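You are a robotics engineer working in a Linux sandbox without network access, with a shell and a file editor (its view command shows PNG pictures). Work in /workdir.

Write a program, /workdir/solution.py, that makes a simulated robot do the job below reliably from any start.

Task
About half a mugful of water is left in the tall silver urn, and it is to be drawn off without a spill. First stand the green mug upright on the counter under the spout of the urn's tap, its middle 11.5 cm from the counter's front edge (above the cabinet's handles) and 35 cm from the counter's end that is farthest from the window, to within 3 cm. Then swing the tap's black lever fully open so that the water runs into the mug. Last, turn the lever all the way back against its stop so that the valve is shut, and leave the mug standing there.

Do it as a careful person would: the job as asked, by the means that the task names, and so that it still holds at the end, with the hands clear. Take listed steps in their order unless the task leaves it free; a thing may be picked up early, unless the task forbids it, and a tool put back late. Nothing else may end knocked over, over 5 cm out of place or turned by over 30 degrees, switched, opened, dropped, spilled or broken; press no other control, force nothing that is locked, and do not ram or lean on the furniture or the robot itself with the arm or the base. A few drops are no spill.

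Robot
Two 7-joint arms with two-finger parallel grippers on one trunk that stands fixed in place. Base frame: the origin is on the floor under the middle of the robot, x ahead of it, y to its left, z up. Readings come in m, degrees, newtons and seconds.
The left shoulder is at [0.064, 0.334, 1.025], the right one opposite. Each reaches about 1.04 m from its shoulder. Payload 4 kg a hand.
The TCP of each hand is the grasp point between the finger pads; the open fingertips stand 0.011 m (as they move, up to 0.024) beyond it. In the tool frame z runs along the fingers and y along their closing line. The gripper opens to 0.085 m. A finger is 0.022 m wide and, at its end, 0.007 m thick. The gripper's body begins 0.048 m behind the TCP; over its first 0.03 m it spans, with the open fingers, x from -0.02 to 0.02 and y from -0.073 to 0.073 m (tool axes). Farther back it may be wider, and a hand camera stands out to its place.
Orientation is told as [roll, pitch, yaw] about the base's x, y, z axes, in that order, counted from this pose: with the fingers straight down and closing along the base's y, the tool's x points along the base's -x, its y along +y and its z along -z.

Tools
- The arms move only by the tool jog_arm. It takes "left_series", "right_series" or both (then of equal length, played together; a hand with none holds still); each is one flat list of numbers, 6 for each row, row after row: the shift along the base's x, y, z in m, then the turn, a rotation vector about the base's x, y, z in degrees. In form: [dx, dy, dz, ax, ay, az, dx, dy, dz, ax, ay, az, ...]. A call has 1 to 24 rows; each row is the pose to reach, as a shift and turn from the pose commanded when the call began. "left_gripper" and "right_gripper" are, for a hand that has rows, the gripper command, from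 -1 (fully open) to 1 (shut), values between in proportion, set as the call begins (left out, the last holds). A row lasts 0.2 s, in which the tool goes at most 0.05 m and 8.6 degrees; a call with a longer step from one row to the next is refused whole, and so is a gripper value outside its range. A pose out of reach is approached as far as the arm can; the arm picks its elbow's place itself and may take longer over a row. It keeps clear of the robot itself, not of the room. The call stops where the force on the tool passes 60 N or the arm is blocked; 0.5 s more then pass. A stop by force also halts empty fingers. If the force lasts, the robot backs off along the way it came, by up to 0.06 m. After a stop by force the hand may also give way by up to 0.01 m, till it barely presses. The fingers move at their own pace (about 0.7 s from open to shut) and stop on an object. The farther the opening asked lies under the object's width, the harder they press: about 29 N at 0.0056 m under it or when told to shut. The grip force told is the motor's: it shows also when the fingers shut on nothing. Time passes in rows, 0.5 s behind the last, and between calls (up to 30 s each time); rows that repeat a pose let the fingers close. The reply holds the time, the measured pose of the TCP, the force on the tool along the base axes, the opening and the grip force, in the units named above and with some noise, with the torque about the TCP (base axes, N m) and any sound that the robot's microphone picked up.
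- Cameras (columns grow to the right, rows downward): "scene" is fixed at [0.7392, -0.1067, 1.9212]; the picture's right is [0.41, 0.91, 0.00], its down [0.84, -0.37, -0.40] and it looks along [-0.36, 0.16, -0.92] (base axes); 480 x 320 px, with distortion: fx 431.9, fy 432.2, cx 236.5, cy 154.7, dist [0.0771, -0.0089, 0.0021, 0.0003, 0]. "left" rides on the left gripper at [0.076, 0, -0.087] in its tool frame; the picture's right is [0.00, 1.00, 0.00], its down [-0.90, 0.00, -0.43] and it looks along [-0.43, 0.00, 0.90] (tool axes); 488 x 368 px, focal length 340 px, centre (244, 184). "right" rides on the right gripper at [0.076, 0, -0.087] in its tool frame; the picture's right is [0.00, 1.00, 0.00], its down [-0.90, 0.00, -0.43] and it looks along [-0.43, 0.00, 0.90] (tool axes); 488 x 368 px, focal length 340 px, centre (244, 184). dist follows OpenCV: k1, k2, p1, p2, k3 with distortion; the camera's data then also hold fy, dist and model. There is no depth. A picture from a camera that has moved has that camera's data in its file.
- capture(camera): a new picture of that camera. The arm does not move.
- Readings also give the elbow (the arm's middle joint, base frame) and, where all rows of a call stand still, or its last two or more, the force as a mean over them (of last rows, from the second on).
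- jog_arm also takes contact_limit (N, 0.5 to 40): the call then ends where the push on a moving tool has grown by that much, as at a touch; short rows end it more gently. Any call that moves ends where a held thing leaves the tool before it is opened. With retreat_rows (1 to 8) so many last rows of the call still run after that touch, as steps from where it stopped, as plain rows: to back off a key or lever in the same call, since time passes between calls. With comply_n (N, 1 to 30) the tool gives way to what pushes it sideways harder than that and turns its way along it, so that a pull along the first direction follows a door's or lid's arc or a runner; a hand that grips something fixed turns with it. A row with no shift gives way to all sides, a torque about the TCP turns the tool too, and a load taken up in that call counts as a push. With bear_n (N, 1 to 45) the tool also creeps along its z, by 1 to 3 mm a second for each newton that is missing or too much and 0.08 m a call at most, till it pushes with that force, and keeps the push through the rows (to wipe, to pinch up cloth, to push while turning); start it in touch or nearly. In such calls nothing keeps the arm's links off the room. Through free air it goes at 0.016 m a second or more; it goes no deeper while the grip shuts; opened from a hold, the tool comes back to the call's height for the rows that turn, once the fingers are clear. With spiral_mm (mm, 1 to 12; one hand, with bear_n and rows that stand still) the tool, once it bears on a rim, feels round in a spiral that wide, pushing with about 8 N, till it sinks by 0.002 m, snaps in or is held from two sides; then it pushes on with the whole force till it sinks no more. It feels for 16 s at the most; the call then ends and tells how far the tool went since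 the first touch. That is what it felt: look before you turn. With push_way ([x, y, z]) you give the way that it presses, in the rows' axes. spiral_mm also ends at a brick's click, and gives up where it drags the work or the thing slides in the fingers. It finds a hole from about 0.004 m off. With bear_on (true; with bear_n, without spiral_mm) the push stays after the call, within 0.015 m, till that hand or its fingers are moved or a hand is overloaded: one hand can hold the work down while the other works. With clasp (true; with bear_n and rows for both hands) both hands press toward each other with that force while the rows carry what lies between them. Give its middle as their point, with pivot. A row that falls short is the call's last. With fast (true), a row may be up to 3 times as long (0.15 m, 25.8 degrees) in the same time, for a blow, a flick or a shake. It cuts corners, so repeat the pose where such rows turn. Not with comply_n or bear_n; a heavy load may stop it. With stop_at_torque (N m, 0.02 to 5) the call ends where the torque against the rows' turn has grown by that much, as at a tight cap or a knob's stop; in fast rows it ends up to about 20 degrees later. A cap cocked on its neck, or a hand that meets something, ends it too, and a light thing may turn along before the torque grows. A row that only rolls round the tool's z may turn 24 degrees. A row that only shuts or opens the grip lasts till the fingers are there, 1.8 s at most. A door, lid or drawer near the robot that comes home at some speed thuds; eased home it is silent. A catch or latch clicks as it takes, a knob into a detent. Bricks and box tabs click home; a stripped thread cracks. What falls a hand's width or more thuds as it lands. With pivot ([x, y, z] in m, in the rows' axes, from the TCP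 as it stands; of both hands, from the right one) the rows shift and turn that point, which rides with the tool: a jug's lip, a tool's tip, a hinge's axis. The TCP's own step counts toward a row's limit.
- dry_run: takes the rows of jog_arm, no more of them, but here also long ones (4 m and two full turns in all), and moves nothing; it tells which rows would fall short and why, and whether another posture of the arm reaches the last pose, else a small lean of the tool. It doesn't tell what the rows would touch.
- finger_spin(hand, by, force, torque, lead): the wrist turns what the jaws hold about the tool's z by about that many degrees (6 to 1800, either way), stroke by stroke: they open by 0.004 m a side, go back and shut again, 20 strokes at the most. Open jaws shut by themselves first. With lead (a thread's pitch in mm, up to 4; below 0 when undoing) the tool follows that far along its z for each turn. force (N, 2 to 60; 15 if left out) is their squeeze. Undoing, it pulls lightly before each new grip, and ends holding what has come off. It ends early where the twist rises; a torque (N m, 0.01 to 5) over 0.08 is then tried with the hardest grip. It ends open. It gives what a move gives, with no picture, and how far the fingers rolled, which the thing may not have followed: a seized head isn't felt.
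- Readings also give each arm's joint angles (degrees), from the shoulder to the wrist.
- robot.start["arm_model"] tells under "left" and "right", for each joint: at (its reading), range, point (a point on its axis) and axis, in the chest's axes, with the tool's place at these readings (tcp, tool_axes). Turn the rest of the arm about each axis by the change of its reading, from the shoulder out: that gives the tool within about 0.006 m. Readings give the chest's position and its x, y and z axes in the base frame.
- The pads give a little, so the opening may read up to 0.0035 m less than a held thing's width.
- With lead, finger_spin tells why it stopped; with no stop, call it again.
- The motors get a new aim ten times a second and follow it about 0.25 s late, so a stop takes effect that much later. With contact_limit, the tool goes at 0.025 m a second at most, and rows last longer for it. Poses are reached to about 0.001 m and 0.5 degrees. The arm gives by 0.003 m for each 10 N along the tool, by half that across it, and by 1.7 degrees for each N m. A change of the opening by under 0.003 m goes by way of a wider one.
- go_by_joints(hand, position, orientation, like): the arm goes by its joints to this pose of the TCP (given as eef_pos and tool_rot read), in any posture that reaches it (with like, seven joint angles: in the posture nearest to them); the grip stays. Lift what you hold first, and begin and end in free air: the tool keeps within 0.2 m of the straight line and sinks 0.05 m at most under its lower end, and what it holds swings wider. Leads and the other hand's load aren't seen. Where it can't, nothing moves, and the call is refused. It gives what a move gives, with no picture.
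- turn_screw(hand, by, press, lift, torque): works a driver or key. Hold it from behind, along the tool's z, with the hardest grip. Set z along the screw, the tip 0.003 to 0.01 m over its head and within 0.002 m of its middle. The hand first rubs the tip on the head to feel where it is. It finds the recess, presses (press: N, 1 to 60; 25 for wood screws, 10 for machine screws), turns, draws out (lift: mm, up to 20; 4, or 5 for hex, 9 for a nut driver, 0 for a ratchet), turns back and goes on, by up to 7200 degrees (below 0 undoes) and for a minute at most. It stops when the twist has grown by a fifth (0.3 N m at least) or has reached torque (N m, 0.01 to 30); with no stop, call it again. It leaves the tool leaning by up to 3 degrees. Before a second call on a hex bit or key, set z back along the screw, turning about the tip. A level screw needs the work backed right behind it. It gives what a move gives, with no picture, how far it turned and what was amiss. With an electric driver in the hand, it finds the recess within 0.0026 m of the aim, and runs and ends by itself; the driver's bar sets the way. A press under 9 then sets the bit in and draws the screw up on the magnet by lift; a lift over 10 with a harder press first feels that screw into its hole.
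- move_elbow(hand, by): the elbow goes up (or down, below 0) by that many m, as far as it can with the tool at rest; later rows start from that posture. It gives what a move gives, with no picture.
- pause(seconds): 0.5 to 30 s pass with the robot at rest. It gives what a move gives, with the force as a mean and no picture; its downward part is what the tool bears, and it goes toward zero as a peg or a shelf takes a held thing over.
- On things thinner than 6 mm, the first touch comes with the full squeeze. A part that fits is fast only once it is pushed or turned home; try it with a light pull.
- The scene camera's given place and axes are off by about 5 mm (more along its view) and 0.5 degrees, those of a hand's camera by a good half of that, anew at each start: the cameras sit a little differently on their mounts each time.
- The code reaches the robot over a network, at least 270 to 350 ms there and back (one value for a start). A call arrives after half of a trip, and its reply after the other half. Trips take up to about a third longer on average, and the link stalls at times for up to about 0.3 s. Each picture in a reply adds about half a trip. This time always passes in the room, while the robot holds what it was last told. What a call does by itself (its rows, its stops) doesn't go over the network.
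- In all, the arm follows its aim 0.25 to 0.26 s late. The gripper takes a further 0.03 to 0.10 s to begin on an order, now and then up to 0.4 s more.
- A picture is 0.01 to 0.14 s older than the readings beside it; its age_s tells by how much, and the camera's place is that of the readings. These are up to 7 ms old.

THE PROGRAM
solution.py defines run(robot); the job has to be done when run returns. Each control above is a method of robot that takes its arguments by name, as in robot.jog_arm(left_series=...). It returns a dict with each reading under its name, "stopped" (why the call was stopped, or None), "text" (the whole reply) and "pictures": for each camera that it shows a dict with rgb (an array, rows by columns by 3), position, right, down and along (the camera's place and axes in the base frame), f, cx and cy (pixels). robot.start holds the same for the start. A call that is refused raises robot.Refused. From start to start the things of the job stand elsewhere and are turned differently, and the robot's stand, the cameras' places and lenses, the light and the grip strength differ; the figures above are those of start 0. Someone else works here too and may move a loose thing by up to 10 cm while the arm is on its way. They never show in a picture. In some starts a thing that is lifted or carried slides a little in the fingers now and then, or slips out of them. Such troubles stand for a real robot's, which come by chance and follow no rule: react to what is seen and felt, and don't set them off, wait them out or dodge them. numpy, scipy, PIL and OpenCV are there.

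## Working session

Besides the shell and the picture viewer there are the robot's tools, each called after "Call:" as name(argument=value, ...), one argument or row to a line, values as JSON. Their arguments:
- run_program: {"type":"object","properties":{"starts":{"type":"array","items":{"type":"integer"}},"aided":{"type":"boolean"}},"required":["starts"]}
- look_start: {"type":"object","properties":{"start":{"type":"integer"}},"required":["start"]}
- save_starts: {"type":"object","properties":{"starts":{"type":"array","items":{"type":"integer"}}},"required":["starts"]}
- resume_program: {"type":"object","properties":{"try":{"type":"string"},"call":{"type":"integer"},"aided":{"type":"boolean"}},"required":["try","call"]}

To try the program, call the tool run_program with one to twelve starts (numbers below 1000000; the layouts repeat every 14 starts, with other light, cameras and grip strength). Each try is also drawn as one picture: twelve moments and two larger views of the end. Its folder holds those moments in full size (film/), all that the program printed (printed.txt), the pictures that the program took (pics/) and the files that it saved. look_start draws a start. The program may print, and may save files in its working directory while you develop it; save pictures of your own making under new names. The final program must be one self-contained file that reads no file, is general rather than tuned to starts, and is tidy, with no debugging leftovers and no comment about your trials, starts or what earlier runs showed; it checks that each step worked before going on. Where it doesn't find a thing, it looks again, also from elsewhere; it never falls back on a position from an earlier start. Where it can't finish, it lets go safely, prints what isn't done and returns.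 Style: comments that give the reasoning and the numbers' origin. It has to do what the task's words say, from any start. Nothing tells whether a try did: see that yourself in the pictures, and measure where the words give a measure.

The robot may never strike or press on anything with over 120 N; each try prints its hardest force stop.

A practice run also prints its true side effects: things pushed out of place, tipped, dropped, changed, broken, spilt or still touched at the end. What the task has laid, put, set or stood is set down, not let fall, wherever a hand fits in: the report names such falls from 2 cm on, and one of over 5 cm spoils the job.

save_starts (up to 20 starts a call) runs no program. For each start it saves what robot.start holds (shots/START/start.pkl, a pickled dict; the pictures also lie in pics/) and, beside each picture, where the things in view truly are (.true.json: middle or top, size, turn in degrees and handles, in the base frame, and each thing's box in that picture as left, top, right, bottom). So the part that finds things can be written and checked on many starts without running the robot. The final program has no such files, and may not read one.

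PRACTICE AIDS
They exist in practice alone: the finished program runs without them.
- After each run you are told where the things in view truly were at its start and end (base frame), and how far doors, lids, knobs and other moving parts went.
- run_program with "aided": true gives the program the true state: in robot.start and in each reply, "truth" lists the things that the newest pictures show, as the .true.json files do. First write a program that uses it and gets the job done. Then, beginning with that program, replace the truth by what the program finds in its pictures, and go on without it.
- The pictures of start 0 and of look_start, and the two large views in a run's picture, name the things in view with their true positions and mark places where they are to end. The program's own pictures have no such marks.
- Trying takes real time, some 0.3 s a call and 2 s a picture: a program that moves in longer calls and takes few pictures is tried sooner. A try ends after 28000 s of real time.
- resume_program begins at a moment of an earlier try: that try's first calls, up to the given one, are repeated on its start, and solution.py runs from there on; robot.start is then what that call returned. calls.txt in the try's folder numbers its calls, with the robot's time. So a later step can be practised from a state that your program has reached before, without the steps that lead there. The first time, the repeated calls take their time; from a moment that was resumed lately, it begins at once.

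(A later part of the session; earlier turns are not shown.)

Call:
run_program(
  starts=[2002,2003,2004,2005,2006,2007,2008,2009,2010,2011,2012,2013],
  aided=false,
)

```text
start 2002: the program ran to its end; ended at 183 s after 87 calls; force stops 0; side effects: none; picture: runs/020_start2002/film.png
truly, at the start (base frame, m): mug middle [0.487, 0.146, 0.972], turned -115.0 degrees; tea counter top [0.53, 0.035, 0.925], turned -135.0 degrees; urn tap lever middle [0.554, -0.225, 1.098], turned to 0.0 degrees (shut 0.0, open 60.0); mug middle [0.386, 0.005, 0.972], turned -75.0 degrees; urn heat dial middle [0.62, -0.19, 0.976], turned to 180.0 degrees (shut 180.0, open 0.0); urn middle [0.681, -0.284, 1.2], turned -115.0 degrees
truly, at the end (base frame, m): mug middle [0.53, -0.205, 0.972], turned 155.0 degrees; tea counter top [0.53, 0.035, 0.925], turned -135.0 degrees; urn tap lever middle [0.554, -0.225, 1.098], turned to -0.0 degrees (shut 0.0, open 60.0); mug middle [0.386, 0.005, 0.972], turned -75.0 degrees; urn heat dial middle [0.62, -0.19, 0.976], turned to 180.0 degrees (shut 180.0, open 0.0); urn middle [0.681, -0.284, 1.2], turned -115.0 degrees; urn cord middle [0.811, 0.018, 0.945]; urn lid middle [0.704, -0.295, 1.492], turned -115.0 degrees
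truly, parts that move: urn tap lever turns from 0 (shut) to 60 (open) degrees: 0 at the start, 0 to 60 on the way, -0 at the end; urn heat dial turns from 180 (shut) to 0 (open) degrees: 180 at the start, 180 to 180 on the way, 180 at the end; wooden cabinet drawer slides from 0 (shut) to 475 (open) mm: 0 at the start, 0 to 0 on the way, 0 at the end
Done: the water is in the green mug under the spout, and the tap is shut.

start 2003: the program ran to its end; ended at 227 s after 106 calls; force stops 0; side effects: none; picture: runs/020_start2003/film.png
truly, at the start (base frame, m): mug middle [0.555, 0.182, 0.972], turned -115.0 degrees; tea counter top [0.53, 0.106, 0.925], turned -135.0 degrees; urn tap lever middle [0.554, -0.154, 1.098], turned to 0.0 degrees (shut 0.0, open 60.0); mug middle [0.384, 0.074, 0.972], turned -75.0 degrees; urn heat dial middle [0.62, -0.119, 0.976], turned to 180.0 degrees (shut 180.0, open 0.0); urn middle [0.681, -0.214, 1.2], turned -115.0 degrees
truly, at the end (base frame, m): mug middle [0.526, -0.133, 0.972], turned 154.0 degrees; tea counter top [0.53, 0.106, 0.925], turned -135.0 degrees; urn tap lever middle [0.554, -0.154, 1.098], turned to 0.0 degrees (shut 0.0, open 60.0); mug middle [0.384, 0.074, 0.972], turned -75.0 degrees; urn heat dial middle [0.62, -0.119, 0.976], turned to 180.0 degrees (shut 180.0, open 0.0); urn middle [0.681, -0.213, 1.2], turned -115.0 degrees; urn cord middle [0.811, 0.088, 0.945]; urn lid middle [0.704, -0.224, 1.492], turned -115.0 degrees
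truly, parts that move: urn tap lever turns from 0 (shut) to 60 (open) degrees: 0 at the start, 0 to 60 on the way, 0 at the end; urn heat dial turns from 180 (shut) to 0 (open) degrees: 180 at the start, 180 to 180 on the way, 180 at the end; wooden cabinet drawer slides from 0 (shut) to 475 (open) mm: 0 at the start, 0 to 0 on the way, 0 at the end
Done: the water is in the green mug under the spout, and the tap is shut.

start 2004: the program ran to its end; ended at 202 s after 91 calls; force stops 0; side effects: none; picture: runs/020_start2004/film.png
truly, at the start (base frame, m): mug middle [0.478, 0.134, 0.972], turned -115.0 degrees; tea counter top [0.566, 0.071, 0.925], turned -135.0 degrees; urn tap lever middle [0.589, -0.19, 1.098], turned to 0.0 degrees (shut 0.0, open 60.0); mug middle [0.338, -0.043, 0.972], turned -75.0 degrees; urn heat dial middle [0.655, -0.155, 0.976], turned to 180.0 degrees (shut 180.0, open 0.0)
truly, at the end (base frame, m): mug middle [0.562, -0.173, 0.972], turned 158.0 degrees; tea counter top [0.566, 0.071, 0.925], turned -135.0 degrees; urn tap lever middle [0.589, -0.189, 1.098], turned to 0.0 degrees (shut 0.0, open 60.0); urn heat dial middle [0.656, -0.154, 0.976], turned to 180.0 degrees (shut 180.0, open 0.0); mug middle [0.338, -0.043, 0.972], turned -75.0 degrees; urn middle [0.716, -0.249, 1.2], turned -115.0 degrees; urn cord middle [0.847, 0.053, 0.945]; urn lid middle [0.739, -0.259, 1.492], turned -115.0 degrees
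truly, parts that move: urn tap lever turns from 0 (shut) to 60 (open) degrees: 0 at the start, 0 to 60 on the way, 0 at the end; urn heat dial turns from 180 (shut) to 0 (open) degrees: 180 at the start, 180 to 180 on the way, 180 at the end; wooden cabinet drawer slides from 0 (shut) to 475 (open) mm: 0 at the start, 0 to 0 on the way, 0 at the end
Done: the water is in the green mug under the spout, and the tap is shut.

start 2005: the program ran to its end; ended at 194 s after 90 calls; force stops 0; side effects: none; picture: runs/020_start2005/film.png
truly, at the start (base frame, m): mug middle [0.475, 0.137, 0.972], turned -115.0 degrees; tea counter top [0.53, 0.106, 0.925], turned -135.0 degrees; urn tap lever middle [0.554, -0.154, 1.098], turned to 0.0 degrees (shut 0.0, open 60.0); mug middle [0.401, 0.009, 0.972], turned -75.0 degrees; urn heat dial middle [0.62, -0.119, 0.976], turned to 180.0 degrees (shut 180.0, open 0.0); urn middle [0.681, -0.214, 1.2], turned -115.0 degrees
truly, at the end (base frame, m): mug middle [0.528, -0.132, 0.972], turned 153.0 degrees; tea counter top [0.53, 0.106, 0.925], turned -135.0 degrees; urn tap lever middle [0.554, -0.154, 1.098], turned to -0.0 degrees (shut 0.0, open 60.0); mug middle [0.401, 0.009, 0.972], turned -75.0 degrees; urn heat dial middle [0.62, -0.119, 0.976], turned to 180.0 degrees (shut 180.0, open 0.0); urn middle [0.681, -0.213, 1.2], turned -115.0 degrees; urn cord middle [0.811, 0.088, 0.945]; urn lid middle [0.704, -0.224, 1.492], turned -115.0 degrees
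truly, parts that move: urn tap lever turns from 0 (shut) to 60 (open) degrees: 0 at the start, 0 to 60 on the way, -0 at the end; urn heat dial turns from 180 (shut) to 0 (open) degrees: 180 at the start, 180 to 180 on the way, 180 at the end; wooden cabinet drawer slides from 0 (shut) to 475 (open) mm: 0 at the start, 0 to 0 on the way, 0 at the end
Done: the water is in the green mug under the spout, and the tap is shut.

start 2006: the program ran to its end; ended at 188 s after 87 calls; force stops 0; side effects: none; picture: runs/020_start2006/film.png
truly, at the start (base frame, m): mug middle [0.536, 0.118, 0.972], turned -115.0 degrees; tea counter top [0.601, 0.035, 0.925], turned -135.0 degrees; urn tap lever middle [0.624, -0.225, 1.098], turned to 0.0 degrees (shut 0.0, open 60.0); mug middle [0.458, -0.048, 0.972], turned -75.0 degrees
truly, at the end (base frame, m): mug middle [0.594, -0.206, 0.972], turned 157.0 degrees; tea counter top [0.601, 0.035, 0.925], turned -135.0 degrees; urn tap lever middle [0.625, -0.223, 1.098], turned to -0.0 degrees (shut 0.0, open 60.0); mug middle [0.458, -0.048, 0.972], turned -75.0 degrees; urn heat dial middle [0.692, -0.189, 0.976], turned to 180.0 degrees (shut 180.0, open 0.0); urn middle [0.752, -0.283, 1.2], turned -115.0 degrees; urn cord middle [0.882, 0.018, 0.945]; urn lid middle [0.775, -0.294, 1.492], turned -115.0 degrees
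truly, parts that move: urn tap lever turns from 0 (shut) to 60 (open) degrees: 0 at the start, 0 to 60 on the way, -0 at the end; urn heat dial turns from 180 (shut) to 0 (open) degrees: 180 at the start, 180 to 180 on the way, 180 at the end; wooden cabinet drawer slides from 0 (shut) to 475 (open) mm: 0 at the start, 0 to 0 on the way, 0 at the end
Done: the water is in the green mug under the spout, and the tap is shut.

start 2007: the program ran to its end; ended at 249 s after 119 calls; force stops 0; side effects: none; picture: runs/020_start2007/film.png
truly, at the start (base frame, m): mug middle [0.475, 0.194, 0.972], turned -115.0 degrees; tea counter top [0.53, 0.106, 0.925], turned -135.0 degrees; urn tap lever middle [0.554, -0.154, 1.098], turned to 0.0 degrees (shut 0.0, open 60.0); mug middle [0.385, 0.025, 0.972], turned -75.0 degrees; urn heat dial middle [0.62, -0.119, 0.976], turned to 180.0 degrees (shut 180.0, open 0.0); urn middle [0.681, -0.214, 1.2], turned -115.0 degrees
truly, at the end (base frame, m): mug middle [0.527, -0.137, 0.972], turned 157.0 degrees; tea counter top [0.53, 0.106, 0.925], turned -135.0 degrees; urn tap lever middle [0.553, -0.155, 1.098], turned to 0.0 degrees (shut 0.0, open 60.0); mug middle [0.385, 0.025, 0.972], turned -75.0 degrees; urn heat dial middle [0.62, -0.12, 0.976], turned to 180.0 degrees (shut 180.0, open 0.0); urn middle [0.681, -0.214, 1.2], turned -115.0 degrees; urn cord middle [0.811, 0.088, 0.945]; urn lid middle [0.704, -0.225, 1.492], turned -115.0 degrees
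truly, parts that move: urn tap lever turns from 0 (shut) to 60 (open) degrees: 0 at the start, 0 to 60 on the way, 0 at the end; urn heat dial turns from 180 (shut) to 0 (open) degrees: 180 at the start, 180 to 180 on the way, 180 at the end; wooden cabinet drawer slides from 0 (shut) to 475 (open) mm: 0 at the start, 0 to 0 on the way, 0 at the end
Done: the water is in the green mug under the spout, and the tap is shut.

start 2008: the program ran to its end; ended at 235 s after 114 calls; force stops 0; side effects: none; picture: runs/020_start2008/film.png
truly, at the start (base frame, m): mug middle [0.634, 0.138, 0.972], turned -115.0 degrees; tea counter top [0.601, 0.106, 0.925], turned -135.0 degrees; urn tap lever middle [0.624, -0.154, 1.098], turned to 0.0 degrees (shut 0.0, open 60.0); mug middle [0.475, 0.006, 0.972], turned -75.0 degrees
truly, at the end (base frame, m): mug middle [0.596, -0.136, 0.972], turned 157.0 degrees; tea counter top [0.601, 0.106, 0.925], turned -135.0 degrees; urn tap lever middle [0.624, -0.155, 1.098], turned to 0.0 degrees (shut 0.0, open 60.0); mug middle [0.475, 0.006, 0.972], turned -75.0 degrees; urn heat dial middle [0.69, -0.12, 0.976], turned to 180.0 degrees (shut 180.0, open 0.0); urn middle [0.752, -0.214, 1.2], turned -115.0 degrees; urn cord middle [0.882, 0.088, 0.945]; urn lid middle [0.775, -0.225, 1.492], turned -115.0 degrees
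truly, parts that move: urn tap lever turns from 0 (shut) to 60 (open) degrees: 0 at the start, 0 to 60 on the way, 0 at the end; urn heat dial turns from 180 (shut) to 0 (open) degrees: 180 at the start, 180 to 180 on the way, 180 at the end; wooden cabinet drawer slides from 0 (shut) to 475 (open) mm: 0 at the start, 0 to 0 on the way, 0 at the end
Done: the water is in the green mug under the spout, and the tap is shut.

start 2009: the program ran to its end; ended at 208 s after 96 calls; force stops 0; side effects: none; picture: runs/020_start2009/film.png
truly, at the start (base frame, m): mug middle [0.576, 0.137, 0.972], turned -115.0 degrees; tea counter top [0.566, 0.071, 0.925], turned -135.0 degrees; urn tap lever middle [0.589, -0.19, 1.098], turned to 0.0 degrees (shut 0.0, open 60.0); mug middle [0.447, -0.037, 0.972], turned -75.0 degrees; urn heat dial middle [0.655, -0.155, 0.976], turned to 180.0 degrees (shut 180.0, open 0.0)
truly, at the end (base frame, m): mug middle [0.559, -0.17, 0.972], turned 157.0 degrees; tea counter top [0.566, 0.071, 0.925], turned -135.0 degrees; urn tap lever middle [0.589, -0.189, 1.098], turned to -0.0 degrees (shut 0.0, open 60.0); mug middle [0.447, -0.037, 0.972], turned -75.0 degrees; urn heat dial middle [0.655, -0.154, 0.976], turned to 180.0 degrees (shut 180.0, open 0.0); urn middle [0.716, -0.249, 1.2], turned -115.0 degrees; urn cord middle [0.847, 0.053, 0.945]; urn lid middle [0.739, -0.26, 1.492], turned -115.0 degrees
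truly, parts that move: urn tap lever turns from 0 (shut) to 60 (open) degrees: 0 at the start, 0 to 60 on the way, -0 at the end; urn heat dial turns from 180 (shut) to 0 (open) degrees: 180 at the start, 180 to 180 on the way, 180 at the end; wooden cabinet drawer slides from 0 (shut) to 475 (open) mm: 0 at the start, 0 to 0 on the way, 0 at the end
Done: the water is in the green mug under the spout, and the tap is shut.

start 2010: the program ran to its end; ended at 261 s after 125 calls; force stops 0; side effects: none; picture: runs/020_start2010/film.png
truly, at the start (base frame, m): mug middle [0.564, 0.176, 0.972], turned -115.0 degrees; tea counter top [0.53, 0.106, 0.925], turned -135.0 degrees; urn tap lever middle [0.554, -0.154, 1.098], turned to 0.0 degrees (shut 0.0, open 60.0); mug middle [0.389, 0.079, 0.972], turned -75.0 degrees; urn heat dial middle [0.62, -0.119, 0.976], turned to 180.0 degrees (shut 180.0, open 0.0); urn middle [0.681, -0.214, 1.2], turned -115.0 degrees
truly, at the end (base frame, m): mug middle [0.525, -0.134, 0.972], turned 154.0 degrees; tea counter top [0.53, 0.106, 0.925], turned -135.0 degrees; urn tap lever middle [0.553, -0.155, 1.098], turned to -0.0 degrees (shut 0.0, open 60.0); mug middle [0.389, 0.079, 0.972], turned -75.0 degrees; urn heat dial middle [0.619, -0.12, 0.976], turned to 180.0 degrees (shut 180.0, open 0.0); urn middle [0.681, -0.214, 1.2], turned -115.0 degrees; urn cord middle [0.811, 0.088, 0.945]; urn lid middle [0.704, -0.225, 1.492], turned -115.0 degrees
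truly, parts that move: urn tap lever turns from 0 (shut) to 60 (open) degrees: 0 at the start, 0 to 60 on the way, -0 at the end; urn heat dial turns from 180 (shut) to 0 (open) degrees: 180 at the start, 180 to 180 on the way, 180 at the end; wooden cabinet drawer slides from 0 (shut) to 475 (open) mm: 0 at the start, 0 to 0 on the way, 0 at the end
Done: the water is in the green mug under the spout, and the tap is shut.

start 2011: the program ran to its end; ended at 189 s after 89 calls; force stops 0; side effects: none; picture: runs/020_start2011/film.png
truly, at the start (base frame, m): mug middle [0.571, 0.159, 0.972], turned -115.0 degrees; tea counter top [0.566, 0.071, 0.925], turned -135.0 degrees; urn tap lever middle [0.589, -0.19, 1.098], turned to 0.0 degrees (shut 0.0, open 60.0); mug middle [0.457, -0.047, 0.972], turned -75.0 degrees; urn heat dial middle [0.655, -0.155, 0.976], turned to 180.0 degrees (shut 180.0, open 0.0)
truly, at the end (base frame, m): mug middle [0.563, -0.171, 0.972], turned 162.0 degrees; tea counter top [0.566, 0.071, 0.925], turned -135.0 degrees; urn tap lever middle [0.589, -0.19, 1.098], turned to 0.0 degrees (shut 0.0, open 60.0); mug middle [0.457, -0.047, 0.972], turned -75.0 degrees; urn heat dial middle [0.655, -0.155, 0.976], turned to 180.0 degrees (shut 180.0, open 0.0); urn middle [0.716, -0.249, 1.2], turned -115.0 degrees; urn cord middle [0.847, 0.053, 0.945]; urn lid middle [0.739, -0.26, 1.492], turned -115.0 degrees
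truly, parts that move: urn tap lever turns from 0 (shut) to 60 (open) degrees: 0 at the start, 0 to 60 on the way, 0 at the end; urn heat dial turns from 180 (shut) to 0 (open) degrees: 180 at the start, 180 to 180 on the way, 180 at the end; wooden cabinet drawer slides from 0 (shut) to 475 (open) mm: 0 at the start, 0 to 0 on the way, 0 at the end
Done: the water is in the green mug under the spout, and the tap is shut.

start 2012: the program ran to its end; ended at 187 s after 89 calls; force stops 0; side effects: none; picture: runs/020_start2012/film.png
truly, at the start (base frame, m): mug middle [0.593, 0.107, 0.972], turned -115.0 degrees; tea counter top [0.53, 0.106, 0.925], turned -135.0 degrees; urn tap lever middle [0.554, -0.154, 1.098], turned to 0.0 degrees (shut 0.0, open 60.0); mug middle [0.415, -0.005, 0.972], turned -75.0 degrees; urn heat dial middle [0.62, -0.119, 0.976], turned to 180.0 degrees (shut 180.0, open 0.0); urn middle [0.681, -0.214, 1.2], turned -115.0 degrees
truly, at the end (base frame, m): mug middle [0.525, -0.136, 0.972], turned 162.0 degrees; tea counter top [0.53, 0.106, 0.925], turned -135.0 degrees; urn tap lever middle [0.553, -0.155, 1.098], turned to 0.0 degrees (shut 0.0, open 60.0); mug middle [0.415, -0.005, 0.972], turned -75.0 degrees; urn heat dial middle [0.62, -0.12, 0.976], turned to 180.0 degrees (shut 180.0, open 0.0); urn middle [0.681, -0.214, 1.2], turned -115.0 degrees; urn cord middle [0.811, 0.088, 0.945]; urn lid middle [0.704, -0.225, 1.492], turned -115.0 degrees
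truly, parts that move: urn tap lever turns from 0 (shut) to 60 (open) degrees: 0 at the start, 0 to 60 on the way, 0 at the end; urn heat dial turns from 180 (shut) to 0 (open) degrees: 180 at the start, 180 to 180 on the way, 180 at the end; wooden cabinet drawer slides from 0 (shut) to 475 (open) mm: 0 at the start, 0 to 0 on the way, 0 at the end
Done: the water is in the green mug under the spout, and the tap is shut.

start 2013: the program ran to its end; ended at 212 s after 101 calls; force stops 0; side effects: none; picture: runs/020_start2013/film.png
truly, at the start (base frame, m): mug middle [0.476, 0.09, 0.972], turned -115.0 degrees; tea counter top [0.566, 0.071, 0.925], turned -135.0 degrees; urn tap lever middle [0.589, -0.19, 1.098], turned to 0.0 degrees (shut 0.0, open 60.0); mug middle [0.348, -0.034, 0.972], turned -75.0 degrees; urn heat dial middle [0.655, -0.155, 0.976], turned to 180.0 degrees (shut 180.0, open 0.0)
truly, at the end (base frame, m): mug middle [0.564, -0.171, 0.972], turned 156.0 degrees; tea counter top [0.566, 0.071, 0.925], turned -135.0 degrees; urn tap lever middle [0.589, -0.19, 1.098], turned to -0.0 degrees (shut 0.0, open 60.0); mug middle [0.348, -0.034, 0.972], turned -75.0 degrees; urn heat dial middle [0.655, -0.155, 0.976], turned to 180.0 degrees (shut 180.0, open 0.0); urn middle [0.716, -0.249, 1.2], turned -115.0 degrees; urn cord middle [0.847, 0.053, 0.945]; urn lid middle [0.739, -0.26, 1.492], turned -115.0 degrees
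truly, parts that move: urn tap lever turns from 0 (shut) to 60 (open) degrees: 0 at the start, 0 to 60 on the way, -0 at the end; urn heat dial turns from 180 (shut) to 0 (open) degrees: 180 at the start, 180 to 180 on the way, 180 at the end; wooden cabinet drawer slides from 0 (shut) to 475 (open) mm: 0 at the start, 0 to 0 on the way, 0 at the end
Done: the water is in the green mug under the spout, and the tap is shut.
```

```bash
cd /workdir && sed -n '1,3p;28,34p' runs/020_start2010/calls.txt | cut -c1-220; python - <<'EOF'
import glob,numpy as np
from PIL import Image,ImageDraw
ds=sorted(glob.glob('runs/020_*')); m=Image.new('RGB',(4*330,3*330))
for i,d in enumerate(ds):
    im=Image.open(sorted(glob.glob(d+'/pics/*_right.png'))[-1]).crop((130,30,410,310)).resize((330,330),Image.LANCZOS)
    ImageDraw.Draw(im).text((4,4),d[-4:],fill='yellow'); m.paste(im,((i%4)*330,(i//4)*330))
m.save('v/ends.png')
E={2002:((.53,-.205),(.53,.035)),2003:((.526,-.133),(.53,.106)),2004:((.562,-.173),(.566,.071)),2005:((.528,-.132),(.53,.106)),2006:((.594,-.206),(.601,.035)),2007:((.527,-.137),(.53,.106)),2008:((.596,-.136),(.601,.106)),2009:((.559,-.17),(.566,.071)),2010:((.525,-.134),(.53,.106)),2011:((.563,-.171),(.566,.071)),2012:((.525,-.136),(.53,.106)),2013:((.564,-.171),(.566,.071))}
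print({k:round(1000*float(np.hypot(*(np.array(a)-b-[-.005,-.242]))),1) for k,(a,b) in E.items()})
EOF
```

```text
1 4.6 s jog_arm
2 6.8 s jog_arm
3 7.8 s jog_arm
28 55.0 s jog_arm
29 57.6 s jog_arm
30 58.0 s capture
31 60.4 s jog_arm
32 62.5 s jog_arm
33 65.7 s jog_arm
34 68.9 s jog_arm
{2002: 5.4, 2003: 3.2, 2004: 2.2, 2005: 5.0, 2006: 2.2, 2007: 2.2, 2008: 0.0, 2009: 2.2, 2010: 2.0, 2011: 2.0, 2012: 0.0, 2013: 3.0}
```

View /workdir/v/ends.png

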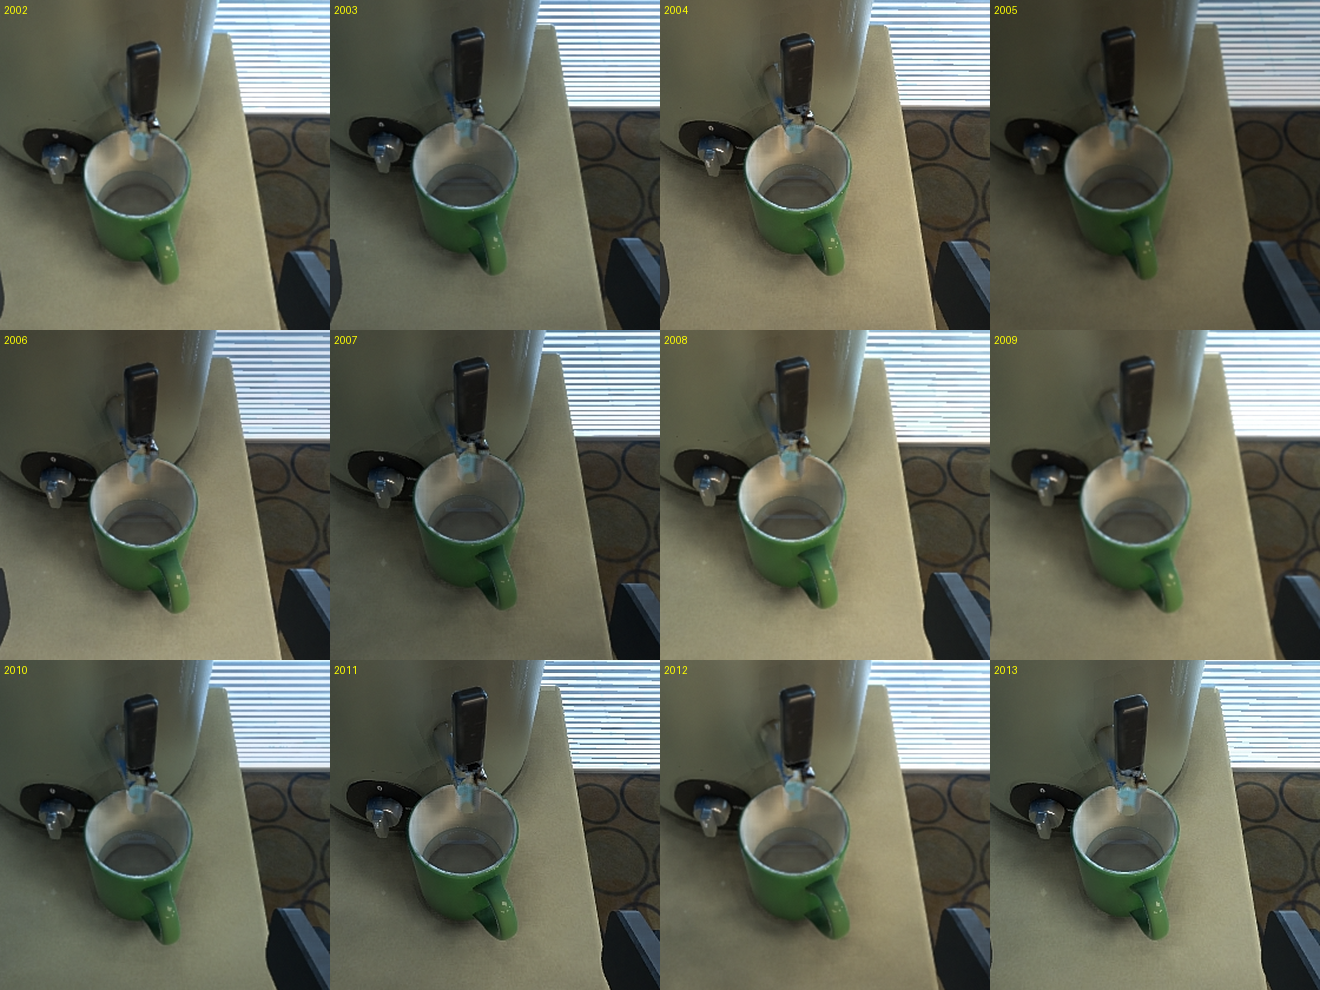

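```bash
cd /workdir && md5sum solution.py && wc -l solution.py && ls runs | tail -30 && for d in runs/020_*; do echo "== $d: $(wc -l < $d/calls.txt) calls; printed:"; cat $d/printed.txt; done; grep -n -i -E "open\(|truth|pickle|imwrite|\.save|debug|start [0-9]|trial" solution.py
```

```text
a486a58c0ff0853c44b4720c393a4106  solution.py
1049 solution.py
017_start1010
017_start1111
017_start1212
017_start202
017_start303
017_start404
017_start505
017_start606
017_start707
017_start808
017_start909
018_start11
018_start43
018_start52
018_start54
018_start808
019_start3
019_start6
020_start2002
020_start2003
020_start2004
020_start2005
020_start2006
020_start2007
020_start2008
020_start2009
020_start2010
020_start2011
020_start2012
020_start2013
== runs/020_start2002: 87 calls; printed:
Done: the water is in the green mug under the spout, and the tap is shut.
== runs/020_start2003: 106 calls; printed:
Done: the water is in the green mug under the spout, and the tap is shut.
== runs/020_start2004: 91 calls; printed:
Done: the water is in the green mug under the spout, and the tap is shut.
== runs/020_start2005: 90 calls; printed:
Done: the water is in the green mug under the spout, and the tap is shut.
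== runs/020_start2006: 87 calls; printed:
Done: the water is in the green mug under the spout, and the tap is shut.
== runs/020_start2007: 119 calls; printed:
Done: the water is in the green mug under the spout, and the tap is shut.
== runs/020_start2008: 114 calls; printed:
Done: the water is in the green mug under the spout, and the tap is shut.
== runs/020_start2009: 96 calls; printed:
Done: the water is in the green mug under the spout, and the tap is shut.
== runs/020_start2010: 125 calls; printed:
Done: the water is in the green mug under the spout, and the tap is shut.
== runs/020_start2011: 89 calls; printed:
Done: the water is in the green mug under the spout, and the tap is shut.
== runs/020_start2012: 89 calls; printed:
Done: the water is in the green mug under the spout, and the tap is shut.
== runs/020_start2013: 101 calls; printed:
Done: the water is in the green mug under the spout, and the tap is shut.
```

```bash
cd /workdir && sed -n 1,420p solution.py
```

```text
"""Draw the urn's water off into the green mug.

The right hand does the work; the left one is only moved out of its way.
  1. Find the counter's corner, the tap and both mugs in the pictures.
  2. Carry the green mug to just in front of the tap, handle outward, then take
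     it again from lower down and slide it under the spout.
  3. Swing the lever to its open stop and wait until the water has run out.
  4. Swing the lever back and press it against its stop.

Places are in metres in the base frame and angles in degrees.  A "heading" is a
level direction, counted from the base's x towards its y.  The robot's sizes are
from its description and those of the things are measured in close pictures of
them; where the things stand is found anew each time.
"""
from collections import namedtuple
from itertools import product

import cv2
import numpy as np
from scipy.spatial.transform import Rotation

UP = np.array([0.0, 0.0, 1.0])

# The task's place for the mug, from the counter's front edge and from its end.
FROM_FRONT, FROM_END, PLACE_TOLERANCE = 0.115, 0.35, 0.03

# The counter's top above the floor.  The heights below count from it.
COUNTER_Z = 0.925

# Both mugs.  The handle is a half ring on the wall.
MUG_RADIUS, MUG_HEIGHT = 0.039, 0.095
HANDLE_REACH, HANDLE_WIDTH, HANDLE_MIDDLE, HANDLE_TOP = 0.077, 0.014, 0.055, 0.088

# The urn and its tap.  The spout is straight below the lever's pivot, and its
# tip is only 6 mm higher than a mug.  The lever swings outward from upright.
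URN_RADIUS, URN_FOOT_RADIUS, AXIS_TO_SPOUT = 0.128, 0.122, 0.166
TAP_RADIUS, PIVOT_HEIGHT = 0.011, 0.148
LEVER_LENGTH, LEVER_WIDTH, LEVER_THICKNESS, LEVER_OPEN = 0.050, 0.018, 0.011, 60.0

# The hand camera's place in the tool frame, and the gripper's full opening.
CAMERA_IN_TOOL = np.array([0.076, 0.0, -0.087])
FULL_OPENING = 0.085

Counter = namedtuple("Counter", "corner along inward")  # along its front edge; away from it
Tap = namedtuple("Tap", "foot outward")                 # the counter below the spout; heading
Mug = namedtuple("Mug", "foot handle")                  # middle of its bottom; heading or None


class Unfinished(Exception):
    """A step did not work, also when it was tried again."""


# ------------------------------------------------------------------ geometry

def way(heading):
    """Level unit vector(s) of a heading."""
    a = np.radians(heading)
    return np.stack([np.cos(a), np.sin(a), np.zeros_like(a)], axis=-1)


def heading_of(vector):
    return float(np.degrees(np.arctan2(vector[1], vector[0])))


def wrap(angle):
    return (angle + 180.0) % 360.0 - 180.0


def apart(a, b):
    """Level distance between two places."""
    return float(np.hypot(a[0] - b[0], a[1] - b[1]))


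def box_corners(*ranges):
    return np.array(list(product(*ranges)), float)


def tool_axes(heading, tilt):
    """Tool axes (columns) with the fingers swung up from straight down by
    tilt towards heading, closing level, and the camera on the upper side."""
    t = np.radians(tilt)
    x = np.cos(t) * way(heading) + np.sin(t) * UP
    z = np.sin(t) * way(heading) - np.cos(t) * UP
    return np.column_stack([x, np.cross(z, x), z])


def read_pose(reply, hand):
    turn = Rotation.from_euler("xyz", reply[hand + "_tool_rot"], degrees=True)
    return np.array(reply[hand + "_eef_pos"]), turn.as_matrix() @ np.diag([-1.0, 1.0, -1.0])


def turn_between(axes_from, axes_to):
    return Rotation.from_matrix(axes_to @ axes_from.T).as_rotvec(degrees=True)


def best_near(score, start, steps, reach=2):
    """The pose with the best score on a grid of these steps round start."""
    offsets = np.array(list(product(range(-reach, reach + 1), repeat=len(start))))
    return max(np.array(start, float) + offsets * steps, key=score)


def fit(score, start, steps, reach):
    """Best pose and its score(pose, slack), from coarse to fine.  An edge may
    at first be missed by a slack of 4 times the final one, so that the coarse
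    grid does not step over it."""
    pose = best_near(lambda at: score(at, 4), start, steps, reach)
    for slack, finer in ((2, 2), (1, 4), (1, 8)):
        pose = best_near(lambda at: score(at, slack), pose, np.array(steps) / finer)
    return pose, score(pose, 1)


# ------------------------------------------------------------------ pictures

class View:
    """One picture with its camera.  The colour measures are ratios and
    logarithms, so that they do not depend on the exposure."""

    def __init__(self, picture):
        self.picture = picture
        self.eye = np.array(picture["position"], float)
        self.axes = np.array([picture["right"], picture["down"], picture["along"]], float)
        rgb = cv2.GaussianBlur(picture["rgb"].astype(np.float32), (0, 0), 0.6)
        self.colour = np.log(rgb + 6.0)             # + 6 keeps the grain of black parts small
        red, green, blue = np.moveaxis(self.colour, 2, 0)
        self.light = (red + green) / 2              # without blue: the wall counts as dark
        self.green = green - np.maximum(red, blue)  # counter about 0, green mug 0.3 to 0.7
        self.blue = blue - red                      # white glaze is bluer than the counter
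        self.hidden = np.zeros(red.shape, np.uint8)

    def local(self, points):
        return (np.asarray(points) - self.eye) @ self.axes.T

    def pixels(self, points):
        return self.local_pixels(self.local(points))

    def local_pixels(self, local):
        picture = self.picture
        depth = np.maximum(local[..., 2], 1e-3)
        x, y = local[..., 0] / depth, local[..., 1] / depth
        if "dist" in picture:
            k1, k2, p1, p2, k3 = picture["dist"]
            r2 = np.minimum(x * x + y * y, 2.0)     # the lens model folds back far outside
            k = 1 + r2 * (k1 + r2 * (k2 + r2 * k3))
            x, y = (x * k + 2 * p1 * x * y + p2 * (r2 + 2 * x * x),
                    y * k + 2 * p2 * x * y + p1 * (r2 + 2 * y * y))
        return np.stack([picture["f"] * x + picture["cx"],
                         picture.get("fy", picture["f"]) * y + picture["cy"]], axis=-1)

    def outline(self, points):
        """Mask of the convex outline of these points."""
        mask = np.zeros_like(self.hidden)
        pixels = np.clip(self.pixels(points), -5000, 5000).round().astype(np.int32)
        cv2.fillConvexPoly(mask, cv2.convexHull(pixels), 1)
        return mask

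    def visible(self, image):
        """The image with NaN where the camera's own fingers are."""
        image = image.copy()
        image[self.hidden > 0] = np.nan
        return image

    def sample(self, image, points):
        return sample_pixels(image, self.pixels(points))


def sample_pixels(image, pixels):
    """Image values at these pixels (1 or 2 leading axes); NaN outside it."""
    grid = np.atleast_2d(pixels[..., 0]), np.atleast_2d(pixels[..., 1])
    values = cv2.remap(image, grid[0].astype(np.float32), grid[1].astype(np.float32),
                       cv2.INTER_LINEAR, borderValue=(np.nan,) * 4)
    return values.reshape(pixels.shape[:-1] + image.shape[2:])


def contrast(difference, cap):
    """Differences as votes from -1 to 1, so that no single strong edge
    decides a fit; what cannot be seen does not vote."""
    return np.nan_to_num(np.clip(difference / cap, -1, 1))


def edge_score(image, line, cap, slack):
    """Mean vote that the image is darker on the left of this line of pixels."""
    pixels, normals = [], []
    for a, b in zip(line, line[1:]):
        length = np.linalg.norm(b - a)
        count = min(int(length / 1.5), 200)         # a line may run far out of the picture
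        if count:
            pixels.append(a + (b - a) * (np.arange(count)[:, None] + 0.5) / count)
            normals.append(np.tile([b[1] - a[1], a[0] - b[0]], (count, 1)) / length)
    pixels, normals = np.vstack(pixels), 1.3 * slack * np.vstack(normals)
    step = sample_pixels(image, pixels + normals) - sample_pixels(image, pixels - normals)
    return np.nan_to_num(np.tanh(step / cap)).mean()


class HandCamera:
    """The right hand's camera.  Its given place is off by about 3 mm, which is
    all the room that the open fingers have beside a mug.  So it is corrected
    by where the fingers appear in its own pictures."""

    def __init__(self, start):
        self.turn = View(start["pictures"]["right"]).axes @ read_pose(start, "right")[1]
        self.place = CAMERA_IN_TOOL

    def local(self, points, place):
        """Points of the tool in the camera's axes."""
        return (points - place) @ self.turn.T

    def calibrate(self, pictures):
        """Fit the outlines of the open fingertips; False if they are not seen.
        In the mean of several pictures the background blurs, but they do not."""
        views = [View(picture) for picture in pictures]
        warm = np.mean([view.light - 0.5 * view.blue for view in views], axis=0)  # they are blue-black
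        # Round the pad's inner face, whose corners have a radius of 5 mm, then across its end.
        tip = np.array([[-11, 0, -12], [-11, 0, 6], [-10.3, 0, 8.5], [-8.5, 0, 10.3], [-6, 0, 11],
                        [6, 0, 11], [8.3, 0, 10.4], [10.1, 0, 8.8], [10.1, 7, 8.8]]) / 1000
        tip[:, 1] += FULL_OPENING / 2

        def score(place, slack):
            return [edge_score(warm, views[0].local_pixels(self.local(line, place)), 1.0, slack)
                    for line in (tip, tip[::-1] * [1, -1, 1])]

        place, _ = fit(lambda at, slack: sum(score(at, slack)), CAMERA_IN_TOOL, [0.002] * 3, reach=7)
        if min(score(place, 1)) < 0.25:
            return False
        self.place = place
        return True

    def view(self, picture, position, gap):
        """The picture taken with the TCP at this position and this opening."""
        view = View(picture)
        view.eye = position - self.local(np.zeros(3), self.place) @ view.axes
        tips = 0.012 + 0.013 * np.sqrt(max(0.0, 1 - gap / FULL_OPENING))  # they advance in closing
        for side in (1, -1):
            pad = box_corners((-0.012, 0.012), (gap / 2 - 0.001, gap / 2 + 0.015), (-0.03, tips))
            knuckle = box_corners((-0.021, 0.021), (min(gap / 2, 0.03), 0.075), (-0.05, tips - 0.034))
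            for part in (pad, knuckle):
                local = self.local(part * [1, side, 1], self.place)
                view.hidden |= view.outline(view.eye + local @ view.axes)
        return view


# ------------------------------------------------------------------- counter

def counter_at(x, y, heading):
    return Counter(np.array([x, y, COUNTER_Z]), way(heading), way(heading + 90))


def search_counter(view):
    """The counter's free corner, to about 1 cm, or None.  The robot stands at
    that corner, with the front edge running off to its right and the end that
    is farthest from the window to its left.  The top is lighter than all that
    lies beyond those two edges."""
    cell, length = 0.005, 70                        # the first 35 cm of each edge vote
    ticks = np.arange(-0.3, 0.7, cell)
    origin = np.array([0.25, 0.0, COUNTER_Z])       # the search spans 30 cm round this
    light = view.visible(view.light)
    best = (0.0, None)
    for heading in range(-80, -9, 2):
        along, inward = way(heading), way(heading + 90)
        grid = origin + ticks[:, None, None] * along + ticks[None, :, None] * inward
        top = view.sample(light, grid)
        front = contrast(np.roll(top, -1, 1) - np.roll(top, 1, 1), 0.5)
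        end = contrast(np.roll(top, -1, 0) - np.roll(top, 1, 0), 0.5)
        front = cv2.blur(front, (1, length), anchor=(0, 0))[:120, :120]
        end = cv2.blur(end, (length, 1), anchor=(0, 0))[:120, :120]
        score = np.minimum(front, end) + 0.5 * (front + end)
        i, j = np.unravel_index(score.argmax(), score.shape)
        if min(front[i, j], end[i, j]) > 0.3 and score[i, j] > best[0]:
            best = (score[i, j], counter_at(*grid[i, j, :2], heading))
    return best[1]


def refine_counter(view, rough):
    """Fit both edges in a picture from above the top; None if they are not there."""
    light = view.visible(view.light)
    ticks = np.linspace(0.02, 0.40, 96)[:, None]

    def scores(pose, slack):
        counter = counter_at(*pose)
        for run, across in ((counter.along, counter.inward), (counter.inward, counter.along)):
            edge, aside = counter.corner + ticks * run, 0.002 * slack * across
            step = view.sample(light, edge + aside) - view.sample(light, edge - aside)
            yield np.nan_to_num(np.tanh(step / 0.6)).mean()

    pose, _ = fit(lambda at, slack: sum(scores(at, slack)),
                  [*rough.corner[:2], heading_of(rough.along)], [0.005, 0.005, 1.0], reach=5)
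    return counter_at(*pose) if min(scores(pose, 1)) > 0.2 else None


def stated_place(counter):
    return counter.corner + FROM_END * counter.along + FROM_FRONT * counter.inward


# ----------------------------------------------------------------------- tap

def lever_way(tap, angle):
    a = np.radians(angle)
    return np.cos(a) * UP + np.sin(a) * way(tap.outward)


def lever_score(view, tap, angle, slack):
    """How well the black lever's outline fits the picture, up to 1."""
    # Its edges are rounded by 3 mm: three boxes, each set in by 2 mm in two ways.
    half = np.array([LEVER_THICKNESS, LEVER_WIDTH, LEVER_LENGTH]) / 2
    corners = np.vstack([box_corners(*[(-h, h) for h in half - 0.002 * (1 - row)]) for row in np.eye(3)])
    axes = np.array([lever_way(tap, angle + 90), way(tap.outward + 90), lever_way(tap, angle)])
    points = tap.foot + PIVOT_HEIGHT * UP + (corners + [0, 0, half[2]]) @ axes
    hull = cv2.convexHull(view.pixels(points).astype(np.float32))[:, 0]
    return edge_score(view.light, np.vstack([hull, hull[:1]]), 0.6, slack)


def find_outward(views, foot, guess):
    """Heading from the urn's axis to the spout, from the urn's black foot ring.
    That is only 3 mm wide in the pictures, so its radius is left free."""
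    def score(pose, slack):
        ring = way(pose[0] + np.linspace(-60, 60, 81))
        edge = foot - AXIS_TO_SPOUT * way(pose[0]) + (URN_FOOT_RADIUS + pose[1]) * ring
        return np.mean([contrast(view.sample(view.light, edge + 0.006 * slack * ring)
                                 - view.sample(view.light, edge + 0.005 * UP), 1.0) for view in views])

    pose = max(product(guess + np.arange(-50, 51), np.arange(-0.006, 0.007, 0.002)),
               key=lambda at: score(at, 1))
    pose, quality = fit(score, pose, [1.0, 0.001], reach=2)
    return pose[0], quality


def find_tap(views, counter):
    """The tap, from pictures of its upright lever from two sides, or None.
    The spout is over the mug's place, so it is sought within 8 cm of that."""
    ticks = np.arange(-0.08, 0.08, 0.002)
    feet = stated_place(counter) + ticks[:, None, None] * way(0) + ticks[None, :, None] * way(90)
    dark = np.zeros(feet.shape[:2])
    for view in views:
        aside = 0.014 * view.axes[0]
        for height in np.linspace(0.008, LEVER_LENGTH - 0.005, 6):
            middle = feet + (PIVOT_HEIGHT + height) * UP
            beside = np.minimum(view.sample(view.light, middle + aside),
                                view.sample(view.light, middle - aside))
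            dark += contrast(beside - view.sample(view.light, middle), 1.0)
    foot = feet[np.unravel_index(dark.argmax(), dark.shape)]
    outward = heading_of(-counter.along)

    def score(place, slack):
        tap = Tap(np.append(place, COUNTER_Z), outward)
        return np.mean([lever_score(view, tap, 0, slack) for view in views])

    for _ in range(2):                              # the two fits each need the other's result
        place, lever = fit(score, foot[:2], [0.002] * 2, reach=6)
        foot = np.append(place, COUNTER_Z)
        outward, ring = find_outward(views, foot, outward)
    return Tap(foot, outward) if lever > 0.2 and ring > 0.3 else None


def lever_angle(view, tap):
    """The lever's angle from upright, or None if it is not seen.  It may be a
    few mm aside of where it was found, as the light urn gives way to the hand."""
    def score(pose, slack):
        foot = tap.foot + pose[1] * way(tap.outward + 90)
        return lever_score(view, Tap(foot, tap.outward), pose[0], slack)

    start = max(product(range(-10, 71, 4), (-0.004, 0.0, 0.004)), key=lambda at: score(at, 4))
    pose, quality = fit(score, start, [2, 0.002], reach=2)
    return pose[0] if quality > 0.2 else None


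# ---------------------------------------------------------------------- mugs

RING = way(np.arange(0, 360, 5.0))
GREEN_LIP = 0.05                                    # see lip_greenness


def mug_outline(view, foot):
    rim = foot + (MUG_RADIUS + 0.001) * RING
    return view.outline(np.vstack([rim, rim + MUG_HEIGHT * UP]))


def find_rims(view, counter):
    """Feet of the things on the counter that have a mug's rim; two at most.
    Mapped onto the level plane at its height, a rim is a circle of known size
    from whatever side it is seen.  Each of its points votes if the colour
    changes there across the circle rather than along it."""
    cell = 0.0015
    ticks = np.arange(-0.04, 0.62, cell)
    grid = counter.corner + ticks[:, None, None] * counter.along + ticks[None, :, None] * counter.inward
    plane = view.sample(view.visible(view.colour), grid + MUG_HEIGHT * UP)
    d0, d1 = (np.nan_to_num(cv2.Sobel(plane, cv2.CV_32F, *order, ksize=3)) / 8
              for order in ((0, 1), (1, 0)))
    j00, j01, j11 = (cv2.GaussianBlur((a * b).sum(axis=2), (0, 0), 1.0)
                     for a, b in ((d0, d0), (d0, d1), (d1, d1)))
    score = np.zeros(j00.shape, np.float32)
    for c, s, _ in RING:
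        across = np.sqrt(np.maximum(j00 * c * c + 2 * j01 * c * s + j11 * s * s, 0))
        along = np.sqrt(np.maximum(j00 * s * s - 2 * j01 * c * s + j11 * c * c, 0))
        shift = -(MUG_RADIUS - 0.002) / cell * np.array([c, s])   # the wall's middle
        score += np.roll(contrast(across - along, 0.08), shift.round().astype(int), (0, 1)) / len(RING)
    on_top = ticks > 0.01
    score *= on_top[:, None] & on_top[None, :]
    rims = []
    while score.max() > 0.68 and len(rims) < 2:     # the urn's own curves match half a rim
        rims.append(grid[np.unravel_index(score.argmax(), score.shape)])
        score[np.linalg.norm(grid - rims[-1], axis=2) < 1.7 * MUG_RADIUS] = 0
    return rims


def find_handle(view, foot, belongs):
    """Heading of a mug's handle, or None.  belongs is an image that is 1 where
    the colour is the mug's and -1 where it is not."""
    belongs = view.visible(belongs)
    belongs[mug_outline(view, foot) > 0] = np.nan
    bow = np.radians(np.linspace(-70, 80, 16))
    radius = HANDLE_REACH - MUG_RADIUS - 0.005      # of the ring's middle line
    out = np.repeat(MUG_RADIUS + radius * np.cos(bow), 3)[:, None]
    height = np.repeat(HANDLE_MIDDLE + 0.85 * radius * np.sin(bow), 3)[:, None]
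    aside = np.tile([-0.005, 0.0, 0.005], len(bow))[:, None]
    headings = np.arange(-180.0, 180.0, 2.0)[:, None]
    points = foot + out * way(headings) + aside * way(headings + 90) + height * UP
    score = np.nan_to_num(view.sample(belongs, points)).mean(axis=1)
    return float(headings[score.argmax(), 0]) if score.max() > 0.15 else None


def green_votes(view):
```

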